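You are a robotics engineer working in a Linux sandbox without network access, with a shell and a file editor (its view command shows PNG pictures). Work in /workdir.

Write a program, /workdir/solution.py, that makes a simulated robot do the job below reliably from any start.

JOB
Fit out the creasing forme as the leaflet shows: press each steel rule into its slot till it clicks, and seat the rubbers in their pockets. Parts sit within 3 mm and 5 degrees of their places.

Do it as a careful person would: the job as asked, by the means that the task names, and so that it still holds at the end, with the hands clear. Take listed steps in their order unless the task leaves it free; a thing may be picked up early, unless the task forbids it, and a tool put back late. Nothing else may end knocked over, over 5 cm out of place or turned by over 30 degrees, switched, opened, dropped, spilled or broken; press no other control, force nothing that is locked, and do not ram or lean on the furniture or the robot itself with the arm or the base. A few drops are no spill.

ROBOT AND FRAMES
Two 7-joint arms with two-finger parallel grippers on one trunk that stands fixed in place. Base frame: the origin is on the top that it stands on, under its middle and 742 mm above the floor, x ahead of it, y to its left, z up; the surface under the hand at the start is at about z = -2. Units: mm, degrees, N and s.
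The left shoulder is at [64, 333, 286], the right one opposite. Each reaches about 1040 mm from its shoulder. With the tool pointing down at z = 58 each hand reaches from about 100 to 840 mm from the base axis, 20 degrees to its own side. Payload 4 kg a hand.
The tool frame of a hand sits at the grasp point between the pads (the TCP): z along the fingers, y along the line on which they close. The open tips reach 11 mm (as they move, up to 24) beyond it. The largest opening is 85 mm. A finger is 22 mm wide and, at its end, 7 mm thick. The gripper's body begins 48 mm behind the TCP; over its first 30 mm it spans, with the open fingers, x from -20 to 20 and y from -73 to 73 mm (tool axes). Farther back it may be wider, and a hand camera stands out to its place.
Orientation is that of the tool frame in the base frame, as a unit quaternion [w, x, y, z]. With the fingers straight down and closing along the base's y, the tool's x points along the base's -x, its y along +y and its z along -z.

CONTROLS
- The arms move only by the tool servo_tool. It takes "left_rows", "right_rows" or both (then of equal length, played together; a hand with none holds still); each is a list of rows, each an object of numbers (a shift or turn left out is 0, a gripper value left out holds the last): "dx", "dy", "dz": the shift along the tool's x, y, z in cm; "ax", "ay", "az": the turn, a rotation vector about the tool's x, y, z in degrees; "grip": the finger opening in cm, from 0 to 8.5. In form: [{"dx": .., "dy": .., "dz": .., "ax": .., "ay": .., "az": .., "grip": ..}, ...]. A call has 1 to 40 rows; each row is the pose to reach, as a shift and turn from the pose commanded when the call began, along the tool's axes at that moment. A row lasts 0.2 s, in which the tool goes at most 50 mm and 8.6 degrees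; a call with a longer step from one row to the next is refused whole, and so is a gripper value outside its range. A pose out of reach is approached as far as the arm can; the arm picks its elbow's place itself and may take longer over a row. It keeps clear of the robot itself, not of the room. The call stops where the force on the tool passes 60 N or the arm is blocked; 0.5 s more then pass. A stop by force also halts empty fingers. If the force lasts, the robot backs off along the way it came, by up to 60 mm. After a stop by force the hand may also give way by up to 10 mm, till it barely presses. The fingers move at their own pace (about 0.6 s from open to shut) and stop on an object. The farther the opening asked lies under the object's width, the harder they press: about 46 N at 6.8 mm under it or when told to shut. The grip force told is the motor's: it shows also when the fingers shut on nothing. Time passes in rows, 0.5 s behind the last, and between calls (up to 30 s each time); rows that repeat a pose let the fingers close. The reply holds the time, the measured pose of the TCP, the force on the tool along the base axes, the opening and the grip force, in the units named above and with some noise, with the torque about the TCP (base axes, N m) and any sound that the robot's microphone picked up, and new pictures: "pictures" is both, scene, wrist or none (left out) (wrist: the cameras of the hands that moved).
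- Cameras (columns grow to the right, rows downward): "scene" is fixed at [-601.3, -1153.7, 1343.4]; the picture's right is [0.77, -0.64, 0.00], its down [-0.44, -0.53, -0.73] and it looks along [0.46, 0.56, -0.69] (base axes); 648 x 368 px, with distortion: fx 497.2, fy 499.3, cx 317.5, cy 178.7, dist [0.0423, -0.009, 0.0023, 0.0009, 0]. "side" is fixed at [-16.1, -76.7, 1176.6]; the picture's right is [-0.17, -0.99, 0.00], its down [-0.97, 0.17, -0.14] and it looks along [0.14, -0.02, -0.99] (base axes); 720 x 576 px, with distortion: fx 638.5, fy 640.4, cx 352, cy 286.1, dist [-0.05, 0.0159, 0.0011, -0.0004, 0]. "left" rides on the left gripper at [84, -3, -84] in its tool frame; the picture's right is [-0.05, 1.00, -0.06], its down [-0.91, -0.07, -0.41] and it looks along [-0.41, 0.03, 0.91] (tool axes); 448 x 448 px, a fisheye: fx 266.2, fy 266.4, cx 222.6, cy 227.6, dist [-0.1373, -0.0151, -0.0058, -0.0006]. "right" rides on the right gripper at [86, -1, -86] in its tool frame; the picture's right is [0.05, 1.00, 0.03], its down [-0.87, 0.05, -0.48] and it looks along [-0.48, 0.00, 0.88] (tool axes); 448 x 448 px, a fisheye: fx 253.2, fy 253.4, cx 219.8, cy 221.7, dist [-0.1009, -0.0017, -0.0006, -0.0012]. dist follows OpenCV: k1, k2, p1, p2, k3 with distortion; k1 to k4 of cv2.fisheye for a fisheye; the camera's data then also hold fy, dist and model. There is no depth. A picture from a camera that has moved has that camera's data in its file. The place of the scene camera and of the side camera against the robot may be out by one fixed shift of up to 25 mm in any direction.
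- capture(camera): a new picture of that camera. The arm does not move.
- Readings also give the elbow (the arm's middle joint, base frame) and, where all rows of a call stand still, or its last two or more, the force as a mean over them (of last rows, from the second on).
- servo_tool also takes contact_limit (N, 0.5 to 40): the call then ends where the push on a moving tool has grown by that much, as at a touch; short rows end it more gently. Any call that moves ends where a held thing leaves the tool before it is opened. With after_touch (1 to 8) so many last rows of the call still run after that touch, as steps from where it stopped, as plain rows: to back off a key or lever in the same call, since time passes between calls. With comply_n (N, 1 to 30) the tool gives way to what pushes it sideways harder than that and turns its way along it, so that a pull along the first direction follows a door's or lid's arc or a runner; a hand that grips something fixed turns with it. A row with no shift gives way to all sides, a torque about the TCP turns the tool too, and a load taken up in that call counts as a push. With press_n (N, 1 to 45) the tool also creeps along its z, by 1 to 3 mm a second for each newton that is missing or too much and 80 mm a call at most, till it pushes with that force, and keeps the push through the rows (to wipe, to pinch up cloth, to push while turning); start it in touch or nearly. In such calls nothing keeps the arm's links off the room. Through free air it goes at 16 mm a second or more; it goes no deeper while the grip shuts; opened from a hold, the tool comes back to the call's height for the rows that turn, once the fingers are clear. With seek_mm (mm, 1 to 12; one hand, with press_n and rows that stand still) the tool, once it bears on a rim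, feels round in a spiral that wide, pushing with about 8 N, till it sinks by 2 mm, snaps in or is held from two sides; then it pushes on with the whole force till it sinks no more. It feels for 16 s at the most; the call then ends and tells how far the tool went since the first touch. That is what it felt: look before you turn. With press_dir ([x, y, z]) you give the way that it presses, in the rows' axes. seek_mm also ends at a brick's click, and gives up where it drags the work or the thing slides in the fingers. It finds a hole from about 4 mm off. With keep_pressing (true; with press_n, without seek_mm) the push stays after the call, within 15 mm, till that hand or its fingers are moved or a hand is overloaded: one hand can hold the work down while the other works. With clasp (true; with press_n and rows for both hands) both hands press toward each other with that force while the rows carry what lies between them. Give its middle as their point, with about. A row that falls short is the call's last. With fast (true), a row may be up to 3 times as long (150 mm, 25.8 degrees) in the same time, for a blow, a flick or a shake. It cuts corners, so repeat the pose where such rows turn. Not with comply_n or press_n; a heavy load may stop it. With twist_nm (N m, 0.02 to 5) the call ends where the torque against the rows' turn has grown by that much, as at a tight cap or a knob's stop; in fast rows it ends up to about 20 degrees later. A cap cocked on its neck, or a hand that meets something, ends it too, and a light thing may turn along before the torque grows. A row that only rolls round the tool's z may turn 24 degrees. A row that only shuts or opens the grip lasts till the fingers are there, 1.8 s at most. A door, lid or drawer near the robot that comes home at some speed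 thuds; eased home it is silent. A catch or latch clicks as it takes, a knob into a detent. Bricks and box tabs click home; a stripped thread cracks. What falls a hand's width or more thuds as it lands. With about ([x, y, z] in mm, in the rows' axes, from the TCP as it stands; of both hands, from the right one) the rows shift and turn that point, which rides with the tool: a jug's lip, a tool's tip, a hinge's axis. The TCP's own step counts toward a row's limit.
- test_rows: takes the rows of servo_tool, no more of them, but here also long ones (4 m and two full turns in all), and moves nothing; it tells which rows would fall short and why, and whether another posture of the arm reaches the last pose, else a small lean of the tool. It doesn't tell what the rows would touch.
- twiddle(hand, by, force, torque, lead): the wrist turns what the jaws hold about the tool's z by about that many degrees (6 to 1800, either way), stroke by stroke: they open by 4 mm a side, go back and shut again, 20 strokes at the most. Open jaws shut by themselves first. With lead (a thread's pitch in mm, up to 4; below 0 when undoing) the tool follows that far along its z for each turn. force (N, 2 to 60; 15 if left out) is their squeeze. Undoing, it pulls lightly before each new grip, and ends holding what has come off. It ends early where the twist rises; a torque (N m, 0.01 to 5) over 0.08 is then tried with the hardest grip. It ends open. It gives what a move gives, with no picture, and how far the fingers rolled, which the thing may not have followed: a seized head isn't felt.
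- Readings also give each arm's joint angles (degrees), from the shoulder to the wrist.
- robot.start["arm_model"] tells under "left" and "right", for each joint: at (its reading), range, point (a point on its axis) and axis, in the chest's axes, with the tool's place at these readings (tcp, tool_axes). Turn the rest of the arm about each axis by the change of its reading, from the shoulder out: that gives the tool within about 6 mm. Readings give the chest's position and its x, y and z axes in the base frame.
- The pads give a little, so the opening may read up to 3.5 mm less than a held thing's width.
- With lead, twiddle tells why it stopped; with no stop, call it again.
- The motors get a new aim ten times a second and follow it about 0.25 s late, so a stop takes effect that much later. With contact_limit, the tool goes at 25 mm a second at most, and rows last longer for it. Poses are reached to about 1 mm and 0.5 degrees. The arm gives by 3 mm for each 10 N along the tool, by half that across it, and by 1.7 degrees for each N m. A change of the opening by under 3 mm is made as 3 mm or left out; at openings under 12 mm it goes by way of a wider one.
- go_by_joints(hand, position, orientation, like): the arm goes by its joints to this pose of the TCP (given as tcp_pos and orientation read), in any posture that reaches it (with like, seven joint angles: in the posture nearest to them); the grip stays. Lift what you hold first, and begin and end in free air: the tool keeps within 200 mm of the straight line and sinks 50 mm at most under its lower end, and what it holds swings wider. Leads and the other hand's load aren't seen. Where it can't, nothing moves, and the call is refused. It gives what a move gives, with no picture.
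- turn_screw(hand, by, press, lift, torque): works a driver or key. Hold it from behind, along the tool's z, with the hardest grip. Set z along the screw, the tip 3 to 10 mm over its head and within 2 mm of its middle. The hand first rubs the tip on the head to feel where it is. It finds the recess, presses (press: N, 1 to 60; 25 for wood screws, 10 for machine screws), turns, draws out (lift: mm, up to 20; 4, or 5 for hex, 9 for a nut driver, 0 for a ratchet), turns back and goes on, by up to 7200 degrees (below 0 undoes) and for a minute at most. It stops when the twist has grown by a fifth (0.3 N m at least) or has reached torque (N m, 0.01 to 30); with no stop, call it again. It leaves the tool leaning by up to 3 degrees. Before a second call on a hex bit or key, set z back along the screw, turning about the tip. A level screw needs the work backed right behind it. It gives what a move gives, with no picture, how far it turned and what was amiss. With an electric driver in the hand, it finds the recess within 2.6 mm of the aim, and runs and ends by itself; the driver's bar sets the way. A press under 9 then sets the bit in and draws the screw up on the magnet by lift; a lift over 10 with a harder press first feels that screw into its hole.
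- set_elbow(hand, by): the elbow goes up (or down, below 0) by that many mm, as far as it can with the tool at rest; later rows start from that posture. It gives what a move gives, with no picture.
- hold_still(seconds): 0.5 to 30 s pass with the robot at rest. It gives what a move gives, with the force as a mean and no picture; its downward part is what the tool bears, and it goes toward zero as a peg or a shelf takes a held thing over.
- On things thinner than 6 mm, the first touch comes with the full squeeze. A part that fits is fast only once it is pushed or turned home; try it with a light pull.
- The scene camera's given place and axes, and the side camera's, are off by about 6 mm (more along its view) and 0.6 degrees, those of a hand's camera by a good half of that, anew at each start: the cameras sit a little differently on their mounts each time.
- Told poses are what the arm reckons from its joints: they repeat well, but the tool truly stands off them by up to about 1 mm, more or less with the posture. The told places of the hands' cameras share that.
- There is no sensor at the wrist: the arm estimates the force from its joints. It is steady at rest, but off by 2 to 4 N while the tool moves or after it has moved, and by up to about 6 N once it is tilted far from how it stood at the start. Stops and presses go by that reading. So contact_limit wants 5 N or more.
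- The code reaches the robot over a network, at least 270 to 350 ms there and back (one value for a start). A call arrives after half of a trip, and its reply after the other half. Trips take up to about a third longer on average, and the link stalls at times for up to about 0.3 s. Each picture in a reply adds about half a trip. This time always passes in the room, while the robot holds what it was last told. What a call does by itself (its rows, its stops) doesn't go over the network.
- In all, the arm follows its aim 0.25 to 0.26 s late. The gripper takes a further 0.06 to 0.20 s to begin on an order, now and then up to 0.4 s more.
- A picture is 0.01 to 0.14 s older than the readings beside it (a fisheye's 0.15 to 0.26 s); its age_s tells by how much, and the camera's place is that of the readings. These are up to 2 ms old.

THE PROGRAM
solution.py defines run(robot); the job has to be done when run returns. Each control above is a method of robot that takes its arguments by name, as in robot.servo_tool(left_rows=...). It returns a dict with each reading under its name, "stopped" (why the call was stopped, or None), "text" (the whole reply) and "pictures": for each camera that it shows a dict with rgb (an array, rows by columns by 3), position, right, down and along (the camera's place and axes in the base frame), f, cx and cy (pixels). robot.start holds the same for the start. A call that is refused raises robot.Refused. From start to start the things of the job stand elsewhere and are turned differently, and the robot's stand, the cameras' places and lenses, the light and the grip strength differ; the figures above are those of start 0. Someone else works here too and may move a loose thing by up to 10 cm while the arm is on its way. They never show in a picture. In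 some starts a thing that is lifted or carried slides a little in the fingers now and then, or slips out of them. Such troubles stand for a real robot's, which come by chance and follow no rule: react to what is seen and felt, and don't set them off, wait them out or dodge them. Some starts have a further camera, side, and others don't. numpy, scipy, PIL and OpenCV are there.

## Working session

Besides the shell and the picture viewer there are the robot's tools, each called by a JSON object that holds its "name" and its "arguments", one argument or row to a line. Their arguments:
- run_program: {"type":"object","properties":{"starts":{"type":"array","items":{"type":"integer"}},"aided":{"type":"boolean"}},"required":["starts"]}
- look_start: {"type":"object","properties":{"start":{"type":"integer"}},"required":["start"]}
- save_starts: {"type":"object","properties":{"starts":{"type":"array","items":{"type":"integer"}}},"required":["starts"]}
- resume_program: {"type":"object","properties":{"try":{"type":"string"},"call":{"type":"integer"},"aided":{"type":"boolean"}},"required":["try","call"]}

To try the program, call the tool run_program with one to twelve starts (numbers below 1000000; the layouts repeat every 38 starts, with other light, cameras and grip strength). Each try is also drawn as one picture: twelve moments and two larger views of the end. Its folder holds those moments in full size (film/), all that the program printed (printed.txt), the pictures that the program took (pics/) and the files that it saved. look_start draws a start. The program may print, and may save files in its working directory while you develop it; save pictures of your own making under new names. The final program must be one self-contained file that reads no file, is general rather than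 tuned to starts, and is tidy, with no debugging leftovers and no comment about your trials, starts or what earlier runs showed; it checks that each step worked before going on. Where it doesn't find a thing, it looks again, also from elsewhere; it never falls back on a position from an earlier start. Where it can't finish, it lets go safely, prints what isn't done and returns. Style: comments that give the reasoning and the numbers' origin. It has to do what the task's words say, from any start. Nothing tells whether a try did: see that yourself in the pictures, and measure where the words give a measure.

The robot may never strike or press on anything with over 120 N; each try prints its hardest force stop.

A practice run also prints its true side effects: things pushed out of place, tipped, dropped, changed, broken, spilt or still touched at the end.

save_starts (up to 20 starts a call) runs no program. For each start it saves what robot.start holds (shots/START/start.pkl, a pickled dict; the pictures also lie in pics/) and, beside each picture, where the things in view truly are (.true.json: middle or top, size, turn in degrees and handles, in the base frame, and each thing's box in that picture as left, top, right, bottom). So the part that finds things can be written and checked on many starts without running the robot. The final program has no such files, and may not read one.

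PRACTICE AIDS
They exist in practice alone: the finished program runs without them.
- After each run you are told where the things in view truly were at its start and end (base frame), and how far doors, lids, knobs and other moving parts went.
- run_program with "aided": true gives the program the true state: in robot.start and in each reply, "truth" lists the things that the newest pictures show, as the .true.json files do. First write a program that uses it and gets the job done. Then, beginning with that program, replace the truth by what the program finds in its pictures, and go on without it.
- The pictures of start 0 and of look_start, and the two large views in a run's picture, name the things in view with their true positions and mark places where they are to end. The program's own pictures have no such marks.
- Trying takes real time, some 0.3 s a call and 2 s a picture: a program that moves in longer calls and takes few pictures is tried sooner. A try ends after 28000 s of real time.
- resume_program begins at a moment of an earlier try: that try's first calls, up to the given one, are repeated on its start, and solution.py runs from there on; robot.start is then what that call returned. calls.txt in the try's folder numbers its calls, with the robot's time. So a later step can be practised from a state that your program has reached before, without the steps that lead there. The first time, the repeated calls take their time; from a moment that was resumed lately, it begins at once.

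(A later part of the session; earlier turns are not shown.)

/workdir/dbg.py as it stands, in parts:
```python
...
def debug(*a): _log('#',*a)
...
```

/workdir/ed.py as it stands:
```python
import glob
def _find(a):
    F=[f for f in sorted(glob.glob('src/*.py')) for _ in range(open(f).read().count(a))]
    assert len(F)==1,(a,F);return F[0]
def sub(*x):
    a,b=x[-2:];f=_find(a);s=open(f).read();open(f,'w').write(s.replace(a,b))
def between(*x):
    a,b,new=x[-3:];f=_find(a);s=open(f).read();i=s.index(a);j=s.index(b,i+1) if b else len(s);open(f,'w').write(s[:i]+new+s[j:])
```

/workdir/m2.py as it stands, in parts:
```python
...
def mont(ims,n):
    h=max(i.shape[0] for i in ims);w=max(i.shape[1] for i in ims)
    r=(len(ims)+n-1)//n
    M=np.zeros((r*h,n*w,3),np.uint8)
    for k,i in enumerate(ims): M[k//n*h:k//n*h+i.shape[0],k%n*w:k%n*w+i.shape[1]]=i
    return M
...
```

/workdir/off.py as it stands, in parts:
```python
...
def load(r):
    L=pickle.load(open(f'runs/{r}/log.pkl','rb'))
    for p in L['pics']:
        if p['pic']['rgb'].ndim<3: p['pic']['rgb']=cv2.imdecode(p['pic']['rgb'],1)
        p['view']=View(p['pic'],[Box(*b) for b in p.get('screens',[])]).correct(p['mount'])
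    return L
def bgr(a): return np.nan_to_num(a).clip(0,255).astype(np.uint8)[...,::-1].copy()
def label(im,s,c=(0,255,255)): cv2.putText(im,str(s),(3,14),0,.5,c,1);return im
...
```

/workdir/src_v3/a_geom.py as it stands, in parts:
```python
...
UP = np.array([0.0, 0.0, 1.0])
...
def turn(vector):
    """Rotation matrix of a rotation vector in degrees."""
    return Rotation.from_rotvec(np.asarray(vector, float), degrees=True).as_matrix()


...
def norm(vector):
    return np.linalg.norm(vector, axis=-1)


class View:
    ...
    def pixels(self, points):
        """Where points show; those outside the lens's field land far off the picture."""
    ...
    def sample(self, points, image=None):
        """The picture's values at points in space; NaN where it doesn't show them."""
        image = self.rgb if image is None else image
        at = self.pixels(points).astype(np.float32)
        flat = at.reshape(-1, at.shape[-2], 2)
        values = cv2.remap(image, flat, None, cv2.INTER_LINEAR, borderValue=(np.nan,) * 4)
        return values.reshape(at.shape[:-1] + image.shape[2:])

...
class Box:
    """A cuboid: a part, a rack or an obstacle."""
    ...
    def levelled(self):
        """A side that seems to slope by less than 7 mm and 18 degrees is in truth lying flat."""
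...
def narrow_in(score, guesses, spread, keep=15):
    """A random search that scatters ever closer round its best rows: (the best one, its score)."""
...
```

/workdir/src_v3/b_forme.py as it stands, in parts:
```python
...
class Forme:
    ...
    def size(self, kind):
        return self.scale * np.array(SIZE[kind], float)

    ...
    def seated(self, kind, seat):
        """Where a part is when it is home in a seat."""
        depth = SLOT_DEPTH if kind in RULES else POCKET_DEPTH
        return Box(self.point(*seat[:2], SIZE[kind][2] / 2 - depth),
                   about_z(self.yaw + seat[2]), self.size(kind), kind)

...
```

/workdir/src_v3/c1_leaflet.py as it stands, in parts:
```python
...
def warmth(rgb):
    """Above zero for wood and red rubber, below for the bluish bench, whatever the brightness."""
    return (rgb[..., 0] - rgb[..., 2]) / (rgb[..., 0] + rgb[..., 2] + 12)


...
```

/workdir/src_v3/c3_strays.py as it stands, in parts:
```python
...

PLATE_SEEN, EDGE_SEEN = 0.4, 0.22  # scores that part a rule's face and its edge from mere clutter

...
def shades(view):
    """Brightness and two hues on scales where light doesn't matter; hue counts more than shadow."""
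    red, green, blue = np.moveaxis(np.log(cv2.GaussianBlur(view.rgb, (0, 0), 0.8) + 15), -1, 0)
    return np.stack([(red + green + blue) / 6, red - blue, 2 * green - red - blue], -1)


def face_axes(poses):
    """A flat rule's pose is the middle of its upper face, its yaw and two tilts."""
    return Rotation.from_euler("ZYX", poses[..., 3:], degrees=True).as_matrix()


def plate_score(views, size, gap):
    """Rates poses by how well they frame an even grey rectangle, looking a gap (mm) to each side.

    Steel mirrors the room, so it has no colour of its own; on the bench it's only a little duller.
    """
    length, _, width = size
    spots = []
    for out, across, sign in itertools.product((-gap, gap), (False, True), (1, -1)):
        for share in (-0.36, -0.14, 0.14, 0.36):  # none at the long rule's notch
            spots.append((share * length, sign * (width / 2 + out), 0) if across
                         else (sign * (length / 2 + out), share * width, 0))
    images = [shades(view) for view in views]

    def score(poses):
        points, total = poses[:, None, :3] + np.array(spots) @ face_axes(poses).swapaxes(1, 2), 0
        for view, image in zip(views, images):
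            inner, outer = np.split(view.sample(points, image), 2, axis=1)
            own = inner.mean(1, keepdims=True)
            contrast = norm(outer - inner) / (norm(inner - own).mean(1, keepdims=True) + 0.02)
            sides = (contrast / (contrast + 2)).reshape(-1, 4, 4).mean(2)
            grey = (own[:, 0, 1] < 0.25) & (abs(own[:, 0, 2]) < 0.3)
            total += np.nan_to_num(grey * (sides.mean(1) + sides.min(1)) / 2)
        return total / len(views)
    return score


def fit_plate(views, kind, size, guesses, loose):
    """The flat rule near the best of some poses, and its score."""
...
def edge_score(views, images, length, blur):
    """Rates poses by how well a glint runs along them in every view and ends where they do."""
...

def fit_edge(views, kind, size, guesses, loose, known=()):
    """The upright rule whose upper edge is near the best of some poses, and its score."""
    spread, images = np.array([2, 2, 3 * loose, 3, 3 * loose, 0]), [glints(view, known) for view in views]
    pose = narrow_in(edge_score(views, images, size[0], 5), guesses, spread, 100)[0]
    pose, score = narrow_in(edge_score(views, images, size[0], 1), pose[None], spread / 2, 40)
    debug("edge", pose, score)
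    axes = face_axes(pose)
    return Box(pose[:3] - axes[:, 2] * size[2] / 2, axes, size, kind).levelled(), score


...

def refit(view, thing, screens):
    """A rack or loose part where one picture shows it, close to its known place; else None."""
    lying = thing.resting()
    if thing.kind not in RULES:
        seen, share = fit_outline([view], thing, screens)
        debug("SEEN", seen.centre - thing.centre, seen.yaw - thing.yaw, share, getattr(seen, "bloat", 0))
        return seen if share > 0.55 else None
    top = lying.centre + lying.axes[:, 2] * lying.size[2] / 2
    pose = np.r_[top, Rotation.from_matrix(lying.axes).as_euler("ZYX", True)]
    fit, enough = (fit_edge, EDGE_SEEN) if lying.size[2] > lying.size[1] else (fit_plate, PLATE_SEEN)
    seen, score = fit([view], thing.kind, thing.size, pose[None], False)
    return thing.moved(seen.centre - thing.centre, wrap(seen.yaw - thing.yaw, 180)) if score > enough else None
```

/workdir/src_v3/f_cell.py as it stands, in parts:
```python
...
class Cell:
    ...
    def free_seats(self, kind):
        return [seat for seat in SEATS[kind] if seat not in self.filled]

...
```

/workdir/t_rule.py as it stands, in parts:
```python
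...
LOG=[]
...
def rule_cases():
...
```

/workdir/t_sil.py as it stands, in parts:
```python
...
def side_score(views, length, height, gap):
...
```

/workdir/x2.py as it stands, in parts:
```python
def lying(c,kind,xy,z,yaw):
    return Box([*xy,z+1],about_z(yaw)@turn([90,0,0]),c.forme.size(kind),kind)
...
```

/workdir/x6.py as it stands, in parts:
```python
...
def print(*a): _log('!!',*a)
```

View /workdir/v/a.png

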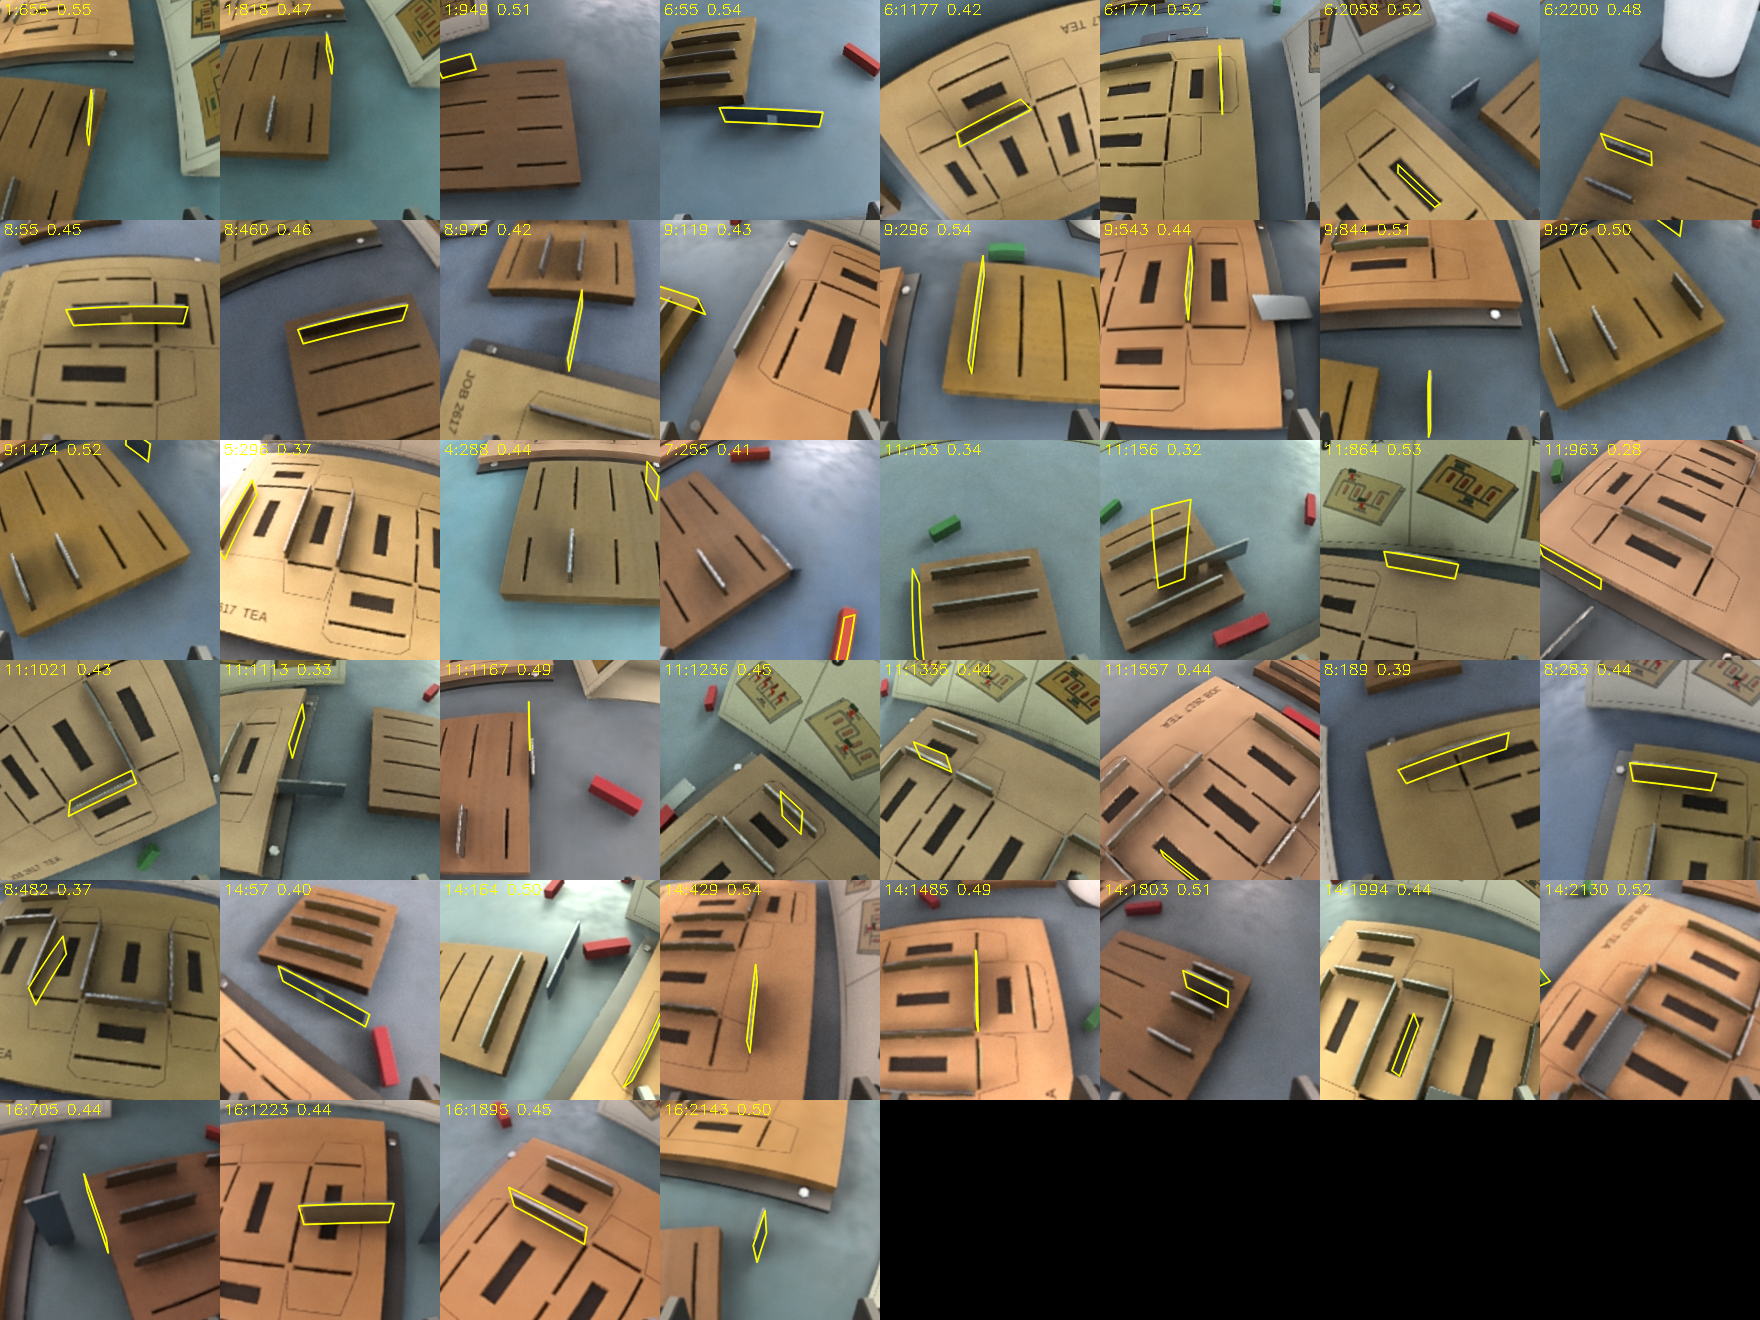

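```bash
cd /workdir && cat > t_gl.py <<'E'
from t_rule import *
W={('023_6',55),('026_14',57),('026_14',164),('026_14',429),('026_14',1994),('026_16',705),('026_16',2143),('026_14',2130)};ims=[]
for k,c in rule_cases():
    if k not in W: continue
    for v in c['V']: ims.append(label(cv2.resize(bgr(v.rgb)[100:270,139:309],None,fx=1.7,fy=1.7),k))
cv2.imwrite('v/a.png',mont(ims,6))
E
python3 t_gl.py
```

```text
(no output)
```

View /workdir/v/a.png

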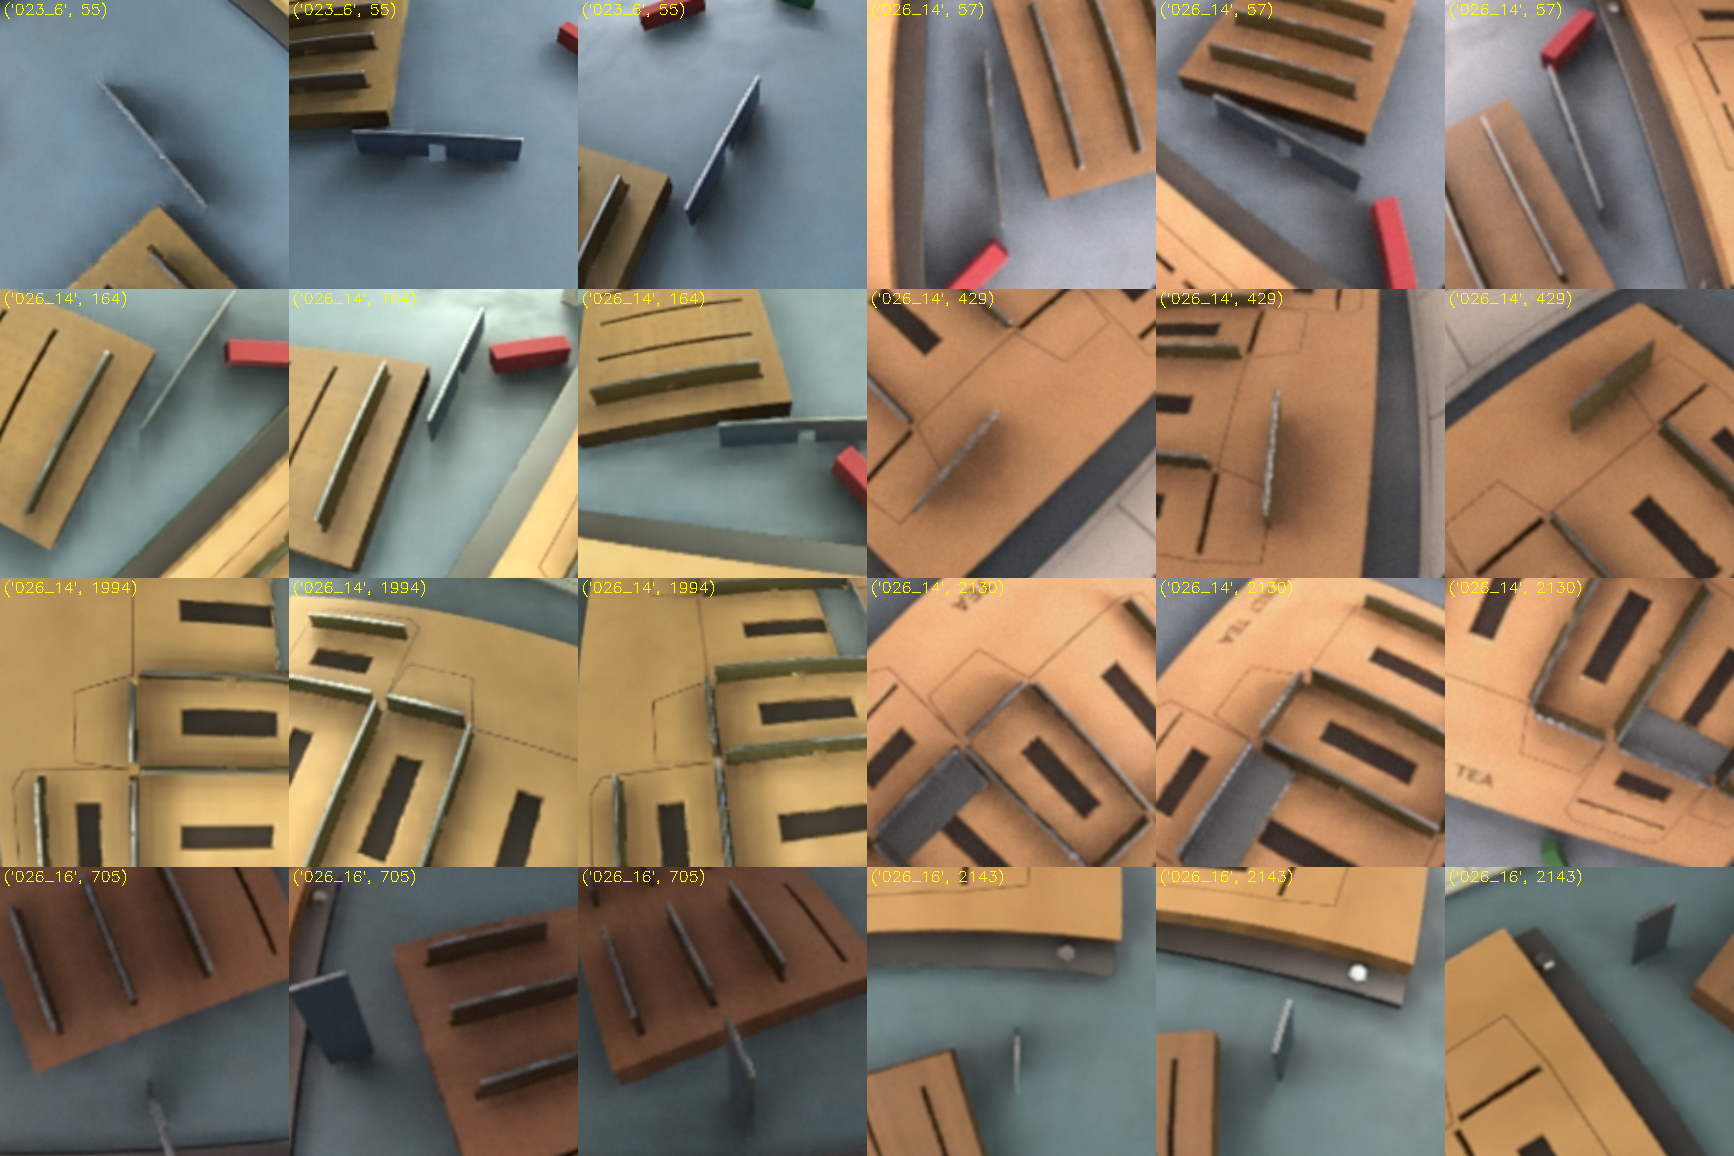

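```bash
cd /workdir && cat > t_gl2.py <<'E'
from t_sil import *
MODE=sys.argv[1]
def glints(view, known):
    soft = cv2.GaussianBlur(view.rgb, (0, 0), 0.7)
    logs = np.log(soft + 15)
    disc = cv2.getStructuringElement(cv2.MORPH_ELLIPSE, (9, 9) if MODE!='c' else (7,7))
    bright = cv2.morphologyEx(logs, cv2.MORPH_TOPHAT, disc).max(-1) * (warmth(soft) < 0.15)
    cool = cv2.morphologyEx(logs[..., 2] - logs[..., 0], cv2.MORPH_TOPHAT, disc)
    if MODE=='a': cool = cool - 1.0*cv2.morphologyEx(logs[..., 2], cv2.MORPH_BLACKHAT, disc)
    else: cool = np.minimum(cool,cv2.morphologyEx(2*logs[..., 2]-logs[...,0], cv2.MORPH_TOPHAT, disc))
    lines = np.maximum(bright, cool)
    for rule in known:
        edge = rule.centre + np.linspace([-0.5, 0, 0.5], [0.5, 0, 0.5], 20) * rule.size @ rule.axes.T
        cv2.polylines(lines, [np.int32(view.pixels(edge[view.pixels(edge)[:, 0] > 0]).round())], False, 0, 5)
    return lines / (lines + 0.25)
off.glints=glints
O=pickle.load(open('old_rule.pkl','rb'))
for k,c in rule_cases():
    if len(O[k][1])<2: continue
    f=c['f'];size=f.size(c['kind']);V=c['V']
    G=np.random.default_rng(0).uniform([-130,-130,0,0,0,0],[130,130,30,180,0,0],(150000,6));G[:,:3]+=[*c['spot'][:2],f.table]
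    a,s=fit_edge(V,c['kind'],size,G+[0,0,17,0,0,0],True,c['known']);pa=LOG[-1][1]
    K=c['known']+([Box(pa[:3],face_axes(pa),[size[0],0,0])] if s>0.2 else [])
    b,s2=fit_edge(V,c['kind'],size,G+[0,0,17,0,0,0],True,K);pb=LOG[-1][1]
    e,s3=fit_edge(V,c['kind'],size[::-1],G+[0,0,size[0]-6,0,0,0],True,K);pe=LOG[-1][1]
    sil=lambda p,L,H:narrow_in(side_score(V,L,H,1.6),p[None],[.3,.3,.3,.3,.3,0])[1]
    print(k[0],k[1],c['kind'][0],'old %.2f new %.2f z%.0f s%.2f| false %.2f z%.0f s%.2f| end %.2f foot%.0f s%.2f'%(O[k][1][1][2],s,a.top-f.table,sil(pa,size[0],size[2]),s2,b.top-f.table,sil(pb,size[0],size[2]),s3,pe[2]-size[0]-f.table,sil(pe,size[2],size[0])))
E
(timeout 570 python3 -u t_gl2.py a > o1.txt 2>&1 & timeout 570 python3 -u t_gl2.py b > o2.txt 2>&1; wait); paste <(cut -d' ' -f1-14 o2.txt) <(cut -d' ' -f14- o2.txt) <(awk '{print "A:",$7,$11,$15}' o1.txt)
```

```text
023_1 655 s old 0.56 new 0.54 z39 s0.51| false 0.25 z8 s0.16| end	end 0.27 foot26 s0.15	A: 0.54 0.25 0.12
023_1 818 s old 0.49 new 0.48 z38 s0.45| false 0.14 z21 s0.16| end	end 0.15 foot-24 s0.10	A: 0.48 0.14 0.13
023_1 949 s old 0.42 new 0.42 z38 s0.51| false 0.25 z55 s0.18| end	end 0.25 foot10 s0.15	A: 0.42 0.25 0.25
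023_6 55 l old 0.24 new 0.25 z22 s0.53| false 0.11 z16 s0.21| end	end 0.29 foot-0 s0.12	A: 0.26 0.11 0.28
023_6 1177 m old 0.51 new 0.46 z39 s0.42| false 0.31 z21 s0.19| end	end 0.14 foot18 s0.08	A: 0.49 0.27 0.14
023_6 1771 m old 0.23 new 0.28 z70 s0.27| false 0.23 z63 s0.18| end	end 0.33 foot6 s0.18	A: 0.23 0.23 0.29
023_6 2058 s old 0.43 new 0.43 z23 s0.40| false 0.14 z21 s0.29| end	end 0.18 foot26 s0.26	A: 0.43 0.14 0.18
023_6 2200 s old 0.59 new 0.62 z28 s0.44| false 0.61 z28 s0.47| end	end 0.41 foot-9 s0.23	A: 0.62 0.62 0.45
023_8 55 l old 0.49 new 0.45 z40 s0.41| false 0.11 z24 s0.11| end	end 0.15 foot24 s0.19	A: 0.45 0.07 0.14
023_8 460 l old 0.62 new 0.58 z31 s0.41| false 0.29 z13 s0.11| end	end 0.13 foot27 s0.13	A: 0.59 0.29 0.12
023_8 979 m old 0.53 new 0.50 z27 s0.46| false 0.07 z26 s0.17| end	end 0.13 foot8 s0.16	A: 0.53 0.07 0.11
023_9 119 l old 0.40 new 0.40 z32 s0.42| false 0.12 z19 s0.18| end	end 0.06 foot8 s0.10	A: 0.39 0.06 0.09
023_9 296 l old 0.59 new 0.55 z33 s0.48| false 0.32 z33 s0.36| end	end 0.23 foot22 s0.11	A: 0.59 0.32 0.23
023_9 543 m old 0.09 new 0.18 z28 s0.19| false 0.18 z28 s0.19| end	end 0.07 foot22 s0.08	A: 0.10 0.10 0.15
023_9 844 s old 0.47 new 0.47 z26 s0.39| false 0.15 z17 s0.21| end	end 0.21 foot-19 s0.16	A: 0.47 0.20 0.14
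023_9 976 s old 0.40 new 0.39 z27 s0.41| false 0.30 z31 s0.09| end	end 0.21 foot24 s0.13	A: 0.39 0.15 0.27
023_9 1474 s old 0.10 new 0.28 z25 s0.10| false 0.21 z20 s0.08| end	end 0.18 foot29 s0.17	A: 0.16 0.16 0.17
018_5 296 l old 0.05 new 0.13 z23 s0.11| false 0.13 z23 s0.11| end	end 0.10 foot15 s0.12	A: 0.08 0.08 0.13
018_4 288 s old 0.33 new 0.33 z16 s0.14| false 0.20 z20 s0.12| end	end 0.19 foot-20 s0.09	A: 0.32 0.18 0.21
018_7 255 s old 0.28 new 0.28 z18 s0.38| false 0.09 z69 s0.18| end	end 0.10 foot12 s0.09	A: 0.28 0.10 0.12
026_11 133 l old 0.06 new 0.10 z47 s0.18| false 0.10 z47 s0.18| end	end 0.12 foot11 s0.10	A: 0.07 0.07 0.12
026_11 156 l old 0.43 new 0.42 z36 s0.29| false 0.14 z3 s0.17| end	end 0.12 foot16 s0.17	A: 0.43 0.14 0.11
026_11 864 m old 0.47 new 0.47 z38 s0.53| false 0.13 z59 s0.19| end	end 0.26 foot5 s0.26	A: 0.47 0.17 0.26
026_11 963 m old 0.51 new 0.46 z22 s0.32| false 0.16 z14 s0.23| end	end 0.04 foot-3 s0.13	A: 0.46 0.16 0.04
026_11 1021 m old 0.48 new 0.47 z27 s0.39| false 0.16 z13 s0.13| end	end 0.18 foot8 s0.14	A: 0.48 0.13 0.18
026_11 1113 m old 0.47 new 0.47 z25 s0.38| false 0.14 z38 s0.24| end	end 0.13 foot6 s0.16	A: 0.47 0.12 0.11
026_11 1167 s old 0.55 new 0.55 z22 s0.45| false 0.17 z46 s0.20| end	end 0.19 foot6 s0.11	A: 0.55 0.17 0.18
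026_11 1236 s old 0.13 new 0.11 z48 s0.12| false 0.11 z48 s0.12| end	end 0.19 foot20 s0.27	A: 0.14 0.14 0.19
026_11 1335 s old 0.50 new 0.48 z28 s0.42| false 0.15 z12 s0.20| end	end 0.22 foot17 s0.18	A: 0.49 0.12 0.23
026_11 1557 s old 0.30 new 0.30 z22 s0.14| false 0.44 z28 s0.38| end	end 0.37 foot-10 s0.25	A: 0.31 0.48 0.39
026_8 189 l old 0.39 new 0.46 z41 s0.36| false 0.10 z58 s0.20| end	end 0.13 foot23 s0.18	A: 0.47 0.07 0.13
026_8 283 m old 0.53 new 0.53 z42 s0.40| false 0.21 z45 s0.23| end	end 0.25 foot-12 s0.16	A: 0.53 0.20 0.28
026_8 482 m old 0.60 new 0.56 z30 s0.32| false 0.19 z27 s0.18| end	end 0.10 foot-5 s0.19	A: 0.59 0.16 0.07
026_14 57 l old 0.27 new 0.27 z26 s0.38| false 0.14 z6 s0.24| end	end 0.09 foot-1 s0.10	A: 0.27 0.10 0.10
026_14 164 l old 0.20 new 0.20 z32 s0.29| false 0.20 z32 s0.29| end	end 0.12 foot11 s0.13	A: 0.20 0.20 0.10
026_14 429 m old 0.08 new 0.35 z41 s0.53| false 0.19 z22 s0.19| end	end 0.15 foot-2 s0.14	A: 0.41 0.15 0.14
026_14 1485 m old 0.41 new 0.47 z42 s0.49| false 0.32 z43 s0.46| end	end 0.17 foot-22 s0.14	A: 0.48 0.35 0.19
026_14 1803 s old 0.67 new 0.63 z40 s0.47| false 0.12 z9 s0.11| end	end 0.12 foot17 s0.17	A: 0.64 0.12 0.13
026_14 1994 s old 0.21 new 0.45 z29 s0.43| false 0.14 z14 s0.24| end	end 0.11 foot11 s0.18	A: 0.48 0.15 0.16
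026_14 2130 s old 0.24 new 0.45 z30 s0.36| false 0.28 z19 s0.24| end	end 0.23 foot-25 s0.21	A: 0.48 0.17 0.14
026_16 705 m old 0.11 new 0.19 z25 s0.12| false 0.19 z25 s0.12| end	end 0.42 foot2 s0.31	A: 0.16 0.16 0.42
026_16 1223 m old 0.36 new 0.39 z43 s0.44| false 0.16 z24 s0.11| end	end 0.42 foot-0 s0.30	A: 0.39 0.10 0.42
026_16 1895 m old 0.50 new 0.55 z32 s0.39| false 0.10 z30 s0.15| end	end 0.08 foot1 s0.11	A: 0.57 0.10 0.09
026_16 2143 s old 0.12 new 0.13 z21 s0.19| false 0.13 z21 s0.19| end	end 0.18 foot-1 s0.17	A: 0.12 0.12 0.18
```

```bash
cd /workdir && cat > p4.py <<'E'
from ed import *
sub('PLATE_SEEN, EDGE_SEEN = 0.4, 0.22  # scores that part a rule\'s face and its edge from mere clutter',
    'PLATE_SEEN, UPRIGHT_SEEN = 0.4, 0.57  # scores that part a flat and an upright rule from clutter')
between('def glints(view, known):','    for rule in known:','''def glints(view, known):
    """Thin lines, apart from the known rules, that are bright and grey or else cool against wood."""
    soft = cv2.GaussianBlur(view.rgb, (0, 0), 0.7)
    logs, disc = np.log(soft + 15), cv2.getStructuringElement(cv2.MORPH_ELLIPSE, (9, 9))
    bright = cv2.morphologyEx(logs, cv2.MORPH_TOPHAT, disc).max(-1) * (warmth(soft) < 0.15)
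    cool = cv2.morphologyEx(logs[..., 2] - logs[..., 0], cv2.MORPH_TOPHAT, disc)
    dark = cv2.morphologyEx(logs[..., 2], cv2.MORPH_BLACKHAT, disc)  # an empty slot is cool too
    lines = np.maximum(bright, cool - dark)
''')
between('def fit_edge(','def refit(','''def silhouette_score(views, size, gap):
    """Rates poses of an upper edge by how the face under it stands out all round, a gap (mm) away."""
    outs = np.array([(0, 0, 1), (0, 0, -1), (1, 0, 0), (-1, 0, 0)], float)
    alongs = abs(outs[:, ::-1])
    rim = (outs[:, None] / 2 + np.array(ALONG_SIDES)[:, None] * alongs[:, None] - UP / 2) * size
    images = [shades(view) for view in views]

    def score(poses):
        axes = face_axes(poses).swapaxes(1, 2)
        points, out, seen = poses[:, None, None, :3] + rim @ axes[:, None], outs @ axes, []
        for view, image in zip(views, images):
            normal = np.cross(alongs @ axes, points[:, :, 1] - view.place)
            normal /= norm(normal)[..., None]
            facing = (normal * out).sum(-1, keepdims=True)  # near zero where the face is seen edge-on
            steps = -out * np.minimum(gap / abs(facing), 9), normal * (np.sign(facing) * (gap + 1.2) - 1.2 * facing)
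            inner, outer = (view.sample((points + step[:, :, None]).reshape(-1, 16, 3), image).reshape(points.shape)
                            for step in steps)
            own = inner.mean(2, keepdims=True)
            uneven = norm(inner - own).mean(2) + norm(own - own.mean(1, keepdims=True)).mean(1) / 2
            seen.append(all_sides(norm(outer - inner) / (uneven[..., None] + 0.03)))
        return (2 * np.mean(seen, 0) + np.min(seen, 0)) / 3
    return score


def fit_upright(views, kind, size, guesses, loose, known=()):
    """The upright rule whose upper edge is near the best of some poses, and its score."""
    spread, images = np.array([2, 2, 3 * loose, 3, 3 * loose, 0]), [glints(view, known) for view in views]
    for blur, gap, share, keep in ((5, 3.5, 1, 100), (1.5, 2.2, 0.5, 40)):
        edge, silhouette = edge_score(views, images, size[0], blur), silhouette_score(views, size, gap)
        pose, score = narrow_in(lambda poses: edge(poses) + silhouette(poses), guesses, share * spread, keep)
        guesses = pose[None]
    pose = narrow_in(edge_score(views, images, size[0], 1), guesses, spread / 5)[0]  # the finer measure
    debug("edge", pose, score)
    axes = face_axes(pose)
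    return Box(pose[:3] - axes[:, 2] * size[2] / 2, axes, size, kind).levelled(), score


def fallen_rule(views, forme, kind, near, known, slots):
    """The rule that lies, leans or stands within 13 cm of a spot, on anything there; or None.

    It isn't one of the known ones, and it may well have dropped into one of the slots.
    """
    guesses = np.random.default_rng(0).uniform([-130, -130, 0, 0, 0, 0], [130, 130, 30, 180, 0, 0], (150000, 6))
    guesses[:, :3] += [*near[:2], forme.table]
    size = forme.size(kind)
    rule, score = fit_plate(views, kind, size, guesses, True)
    if score > PLATE_SEEN:
        return rule
    slots = [(*box.centre[:2], box.top, box.yaw, 0, 0) for box in slots]
    for stance, tip in ((size, 0), (size[::-1], 90)):  # on a long edge, or on an end
        tops = np.vstack([guesses + [0, 0, stance[2] - 6, 0, 0, 0], *slots])
        rule, score = fit_upright(views, kind, stance, tops, True, known)
        foot = rule.top - stance[2] - forme.table
        if score > UPRIGHT_SEEN and -8 < foot < 27 and norm((rule.centre - near)[:2]) < 120:
            return Box(rule.centre, rule.axes @ turn([0, tip, 0]), size, kind)
    return None


''')
sub('''        for share in (-0.36, -0.14, 0.14, 0.36):  # none at the long rule's notch
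''','''        for share in ALONG_SIDES:
''')
sub('''from clutter
''','''from clutter
ALONG_SIDES = (-0.36, -0.14, 0.14, 0.36)  # where a rule's sides are probed: not at the notch
''')
sub('''            sides = (contrast / (contrast + 2)).reshape(-1, 4, 4).mean(2)
''','')
sub('total += np.nan_to_num(grey * (sides.mean(1) + sides.min(1)) / 2)','total += grey * all_sides(contrast)')
sub('def plate_score(','''def all_sides(contrast):
    """Sums up rows of contrasts at four sides, from 0 to 1; the weakest side counts for half."""
    sides = np.nan_to_num(contrast / (contrast + 2)).reshape(-1, 4, len(ALONG_SIDES)).mean(2)
    return (sides.mean(1) + sides.min(1)) / 2


def plate_score(''')
sub('(fit_edge, EDGE_SEEN)','(fit_upright, UPRIGHT_SEEN)')
sub('''    top = lying.centre + lying.axes[:, 2] * lying.size[2] / 2
''','''    if lying.axes[2, 2] < 0.7:  # on its end
        return None
    top = lying.centre + lying.axes[:, 2] * lying.size[2] / 2
''')
E
python3 p4.py; cat > t_up.py <<'E'
from t_rule import *
O=pickle.load(open('old_rule.pkl','rb'));ims=[]
for i,(k,c) in enumerate(rule_cases()):
    if len(O[k][1])<2 or i%2!=int(sys.argv[1]): continue
    f=c['f'];LOG.clear();t=time.time();slots=[f.seated(c['kind'],s) for s in c['cell'].free_seats(c['kind'])]
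    r=fallen_rule(c['V'],f,c['kind'],c['spot'],c['known'],slots);a=list(LOG);LOG.clear();t=time.time()-t
    r2=r and fallen_rule(c['V'],f,c['kind'],c['spot'],c['known']+[r],[])
    e=O[k][1][1][1]
    print(k[0],k[1],c['kind'][0],r is not None,' '.join('%.2f z%.0f d%.0f'%(x[2],x[1][2]-f.table,norm(x[1][:3]-e[:3])) for x in a[1:]),'| next',bool(r2),' '.join('%.2f z%.0f d%.0f'%(x[2],x[1][2]-f.table,norm(x[1][:3]-a[-1][1][:3])) for x in LOG[1:]),'%.0fs'%t)
E
(timeout 570 python3 -u t_up.py 0 > o1.txt 2>&1 & timeout 570 python3 -u t_up.py 1 > o2.txt 2>&1; wait); sort o1.txt o2.txt
```

```text
018_4 288 s False 0.73 z15 d11 0.75 z15 d12 | next False  7s
018_5 296 l False 0.54 z28 d195 0.29 z121 d276 | next False  8s
018_7 255 s True 0.78 z17 d0 | next False 0.35 z64 d140 0.35 z65 d154 4s
023_1 655 s True 1.32 z39 d0 | next True 0.57 z12 d99 5s
023_1 818 s True 1.13 z38 d0 | next False 0.40 z28 d103 0.39 z23 d109 5s
023_1 949 s True 1.08 z38 d0 | next False 0.52 z47 d69 0.54 z40 d71 4s
023_6 1177 m True 1.18 z33 d0 | next True 0.57 z10 d82 4s
023_6 1771 m False 0.74 z54 d10 0.80 z61 d101 | next False  7s
023_6 2058 s True 0.97 z23 d0 | next True 0.71 z20 d101 4s
023_6 2200 s True 1.36 z28 d33 | next True 1.29 z28 d34 4s
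023_6 55 l True 0.78 z23 d1 | next False 0.39 z8 d137 0.52 z87 d192 5s
023_8 460 l True 1.33 z31 d0 | next False 0.54 z9 d108 0.26 z84 d64 4s
023_8 55 l True 1.12 z40 d1 | next False 0.39 z30 d13 0.41 z115 d134 4s
023_8 979 m True 1.17 z27 d0 | next False 0.40 z27 d42 0.34 z70 d120 4s
023_9 119 l True 0.90 z32 d0 | next False 0.25 z9 d135 0.31 z89 d146 5s
023_9 1474 s False 0.58 z23 d151 0.46 z71 d138 | next False  7s
023_9 296 l True 1.33 z33 d0 | next True 0.85 z32 d111 4s
023_9 543 m False 0.34 z29 d111 0.35 z61 d51 | next False  7s
023_9 844 s True 1.08 z26 d0 | next False 0.40 z18 d143 0.44 z44 d122 4s
023_9 976 s False 0.88 z27 d0 0.56 z27 d12 | next False  7s
026_11 1021 m True 1.09 z28 d1 | next False 0.37 z11 d43 0.42 z69 d133 5s
026_11 1113 m True 1.04 z25 d0 | next False 0.44 z17 d141 0.44 z29 d113 5s
026_11 1167 s True 1.24 z22 d0 | next False 0.38 z51 d139 0.51 z44 d144 5s
026_11 1236 s True 0.62 z20 d187 | next False 0.44 z33 d162 0.52 z58 d122 4s
026_11 133 l False 0.35 z26 d128 0.28 z99 d103 | next False  7s
026_11 1335 s True 1.15 z27 d1 | next False 0.37 z56 d154 0.54 z54 d134 4s
026_11 1557 s False 0.64 z23 d8 0.65 z25 d11 | next False  7s
026_11 156 l True 0.90 z36 d0 | next False 0.38 z0 d155 0.36 z121 d151 5s
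026_11 864 m True 1.21 z38 d0 | next True 0.37 z52 d135 0.67 z67 d111 5s
026_11 963 m True 0.98 z22 d3 | next False 0.48 z11 d115 0.38 z85 d231 5s
026_14 1485 m True 1.20 z36 d1 | next False 0.98 z41 d133 0.43 z41 d131 5s
026_14 164 l True 0.63 z23 d0 | next False 0.43 z-0 d105 0.34 z109 d130 5s
026_14 1803 s True 1.45 z39 d0 | next False 0.40 z59 d129 0.40 z57 d137 5s
026_14 1994 s True 1.12 z30 d2 | next False 0.50 z28 d66 0.46 z15 d66 4s
026_14 2130 s True 1.04 z30 d1 | next False 0.49 z20 d52 0.50 z15 d68 5s
026_14 429 m True 1.13 z40 d182 | next False 0.46 z18 d94 0.42 z78 d138 5s
026_14 57 l True 0.73 z25 d0 | next False 0.42 z2 d110 0.27 z92 d159 5s
026_16 1223 m True 1.05 z43 d1 | next True 0.33 z13 d84 0.92 z68 d80 5s
026_16 1895 m True 1.26 z32 d1 | next False 0.36 z39 d174 0.30 z71 d164 4s
026_16 2143 s False 0.52 z46 d0 0.59 z67 d24 | next False  7s
026_16 705 m True 0.46 z2 d3 0.96 z70 d122 | next True 0.46 z2 d122 0.78 z70 d2 7s
026_8 189 l True 1.06 z41 d1 | next False 0.34 z45 d118 0.37 z113 d166 5s
026_8 283 m True 1.22 z42 d1 | next False 0.69 z56 d138 0.59 z51 d132 5s
026_8 482 m True 1.21 z30 d0 | next False 0.45 z10 d87 0.43 z59 d182 5s
```

```bash
cd /workdir && cat > p4.py <<'E'
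from ed import *
sub("""        pose, score = narrow_in(lambda poses: edge(poses) + silhouette(poses), guesses, share * spread, keep)
""","""        pose, score = narrow_in(lambda poses: np.sqrt(edge(poses).clip(0) * silhouette(poses)),
                                guesses, share * spread, keep)
""")
sub('0.4, 0.57','0.4, 0.27')
E
python3 p4.py; (timeout 570 python3 -u t_up.py 0 > o1.txt 2>&1 & timeout 570 python3 -u t_up.py 1 > o2.txt 2>&1; wait); sort o1.txt o2.txt | sed 's/ .s$//; s/True/T/g; s/False/F/g'
```

```text
018_4 288 s F 0.34 z15 d10 0.27 z17 d15 | next F 
018_5 296 l F 0.13 z36 d199 0.13 z118 d274 | next F 
018_7 255 s T 0.39 z18 d0 | next F 0.16 z62 d135 0.17 z61 d145
023_1 655 s T 0.65 z39 d0 | next T 0.28 z12 d99
023_1 818 s T 0.55 z38 d0 | next F 0.19 z28 d103 0.19 z37 d103
023_1 949 s T 0.54 z38 d0 | next F 0.25 z47 d69 0.26 z44 d70
023_6 1177 m T 0.58 z33 d0 | next T 0.27 z10 d81
023_6 1771 m F 0.37 z54 d10 0.42 z63 d12 | next F 
023_6 2058 s T 0.48 z23 d0 | next T 0.31 z19 d101
023_6 2200 s T 0.66 z28 d33 | next T 0.61 z28 d34
023_6 55 l T 0.38 z23 d1 | next F 0.18 z9 d136 0.29 z86 d196
023_8 460 l T 0.63 z31 d1 | next F 0.25 z13 d104 0.18 z103 d74
023_8 55 l T 0.54 z40 d1 | next F 0.14 z19 d187 0.21 z115 d134
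023_8 979 m T 0.56 z27 d0 | next F 0.16 z21 d143 0.16 z67 d120
023_9 119 l T 0.45 z32 d0 | next F 0.12 z16 d118 0.16 z96 d143
023_9 1474 s F 0.25 z29 d148 0.23 z67 d136 | next F 
023_9 296 l T 0.64 z33 d0 | next T 0.42 z32 d111
023_9 543 m F 0.17 z29 d111 0.17 z90 d75 | next F 
023_9 844 s T 0.53 z26 d0 | next F 0.20 z18 d143 0.21 z45 d122
023_9 976 s F 0.44 z28 d1 0.28 z28 d11 | next F 
026_11 1021 m T 0.52 z28 d0 | next F 0.19 z11 d43 0.21 z69 d134
026_11 1113 m T 0.50 z25 d0 | next F 0.21 z26 d136 0.22 z30 d114
026_11 1167 s T 0.60 z22 d0 | next F 0.18 z51 d139 0.25 z44 d145
026_11 1236 s F 0.25 z20 d186 0.25 z58 d207 | next F 
026_11 133 l F 0.15 z26 d127 0.13 z101 d105 | next F 
026_11 1335 s T 0.55 z27 d1 | next F 0.19 z52 d149 0.28 z71 d133
026_11 1557 s T 0.53 z28 d149 | next F 0.31 z23 d149 0.25 z24 d151
026_11 156 l T 0.43 z36 d0 | next F 0.18 z5 d151 0.18 z119 d147
026_11 864 m T 0.60 z38 d0 | next T 0.23 z9 d85 0.34 z67 d111
026_11 963 m T 0.46 z22 d3 | next F 0.24 z12 d112 0.17 z85 d231
026_14 1485 m T 0.59 z36 d1 | next F 0.49 z40 d134 0.19 z86 d70
026_14 164 l T 0.31 z23 d0 | next F 0.20 z0 d105 0.14 z107 d130
026_14 1803 s T 0.70 z39 d0 | next F 0.19 z60 d131 0.20 z57 d137
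026_14 1994 s T 0.55 z30 d2 | next F 0.23 z19 d67 0.18 z53 d178
026_14 2130 s T 0.49 z30 d1 | next F 0.24 z19 d52 0.25 z15 d68
026_14 429 m T 0.57 z40 d182 | next F 0.23 z18 d93 0.21 z75 d133
026_14 57 l T 0.37 z25 d0 | next F 0.20 z4 d128 0.18 z114 d160
026_16 1223 m T 0.52 z43 d1 | next T 0.16 z13 d84 0.44 z68 d80
026_16 1895 m T 0.60 z32 d1 | next F 0.14 z39 d171 0.15 z70 d166
026_16 2143 s F 0.23 z45 d1 0.26 z69 d26 | next F 
026_16 705 m T 0.22 z2 d3 0.46 z70 d122 | next T 0.22 z2 d122 0.38 z69 d2
026_8 189 l T 0.51 z42 d2 | next F 0.13 z40 d124 0.15 z115 d140
026_8 283 m T 0.58 z42 d1 | next F 0.27 z47 d143 0.28 z53 d131
026_8 482 m T 0.56 z30 d0 | next F 0.22 z10 d87 0.20 z58 d182
```

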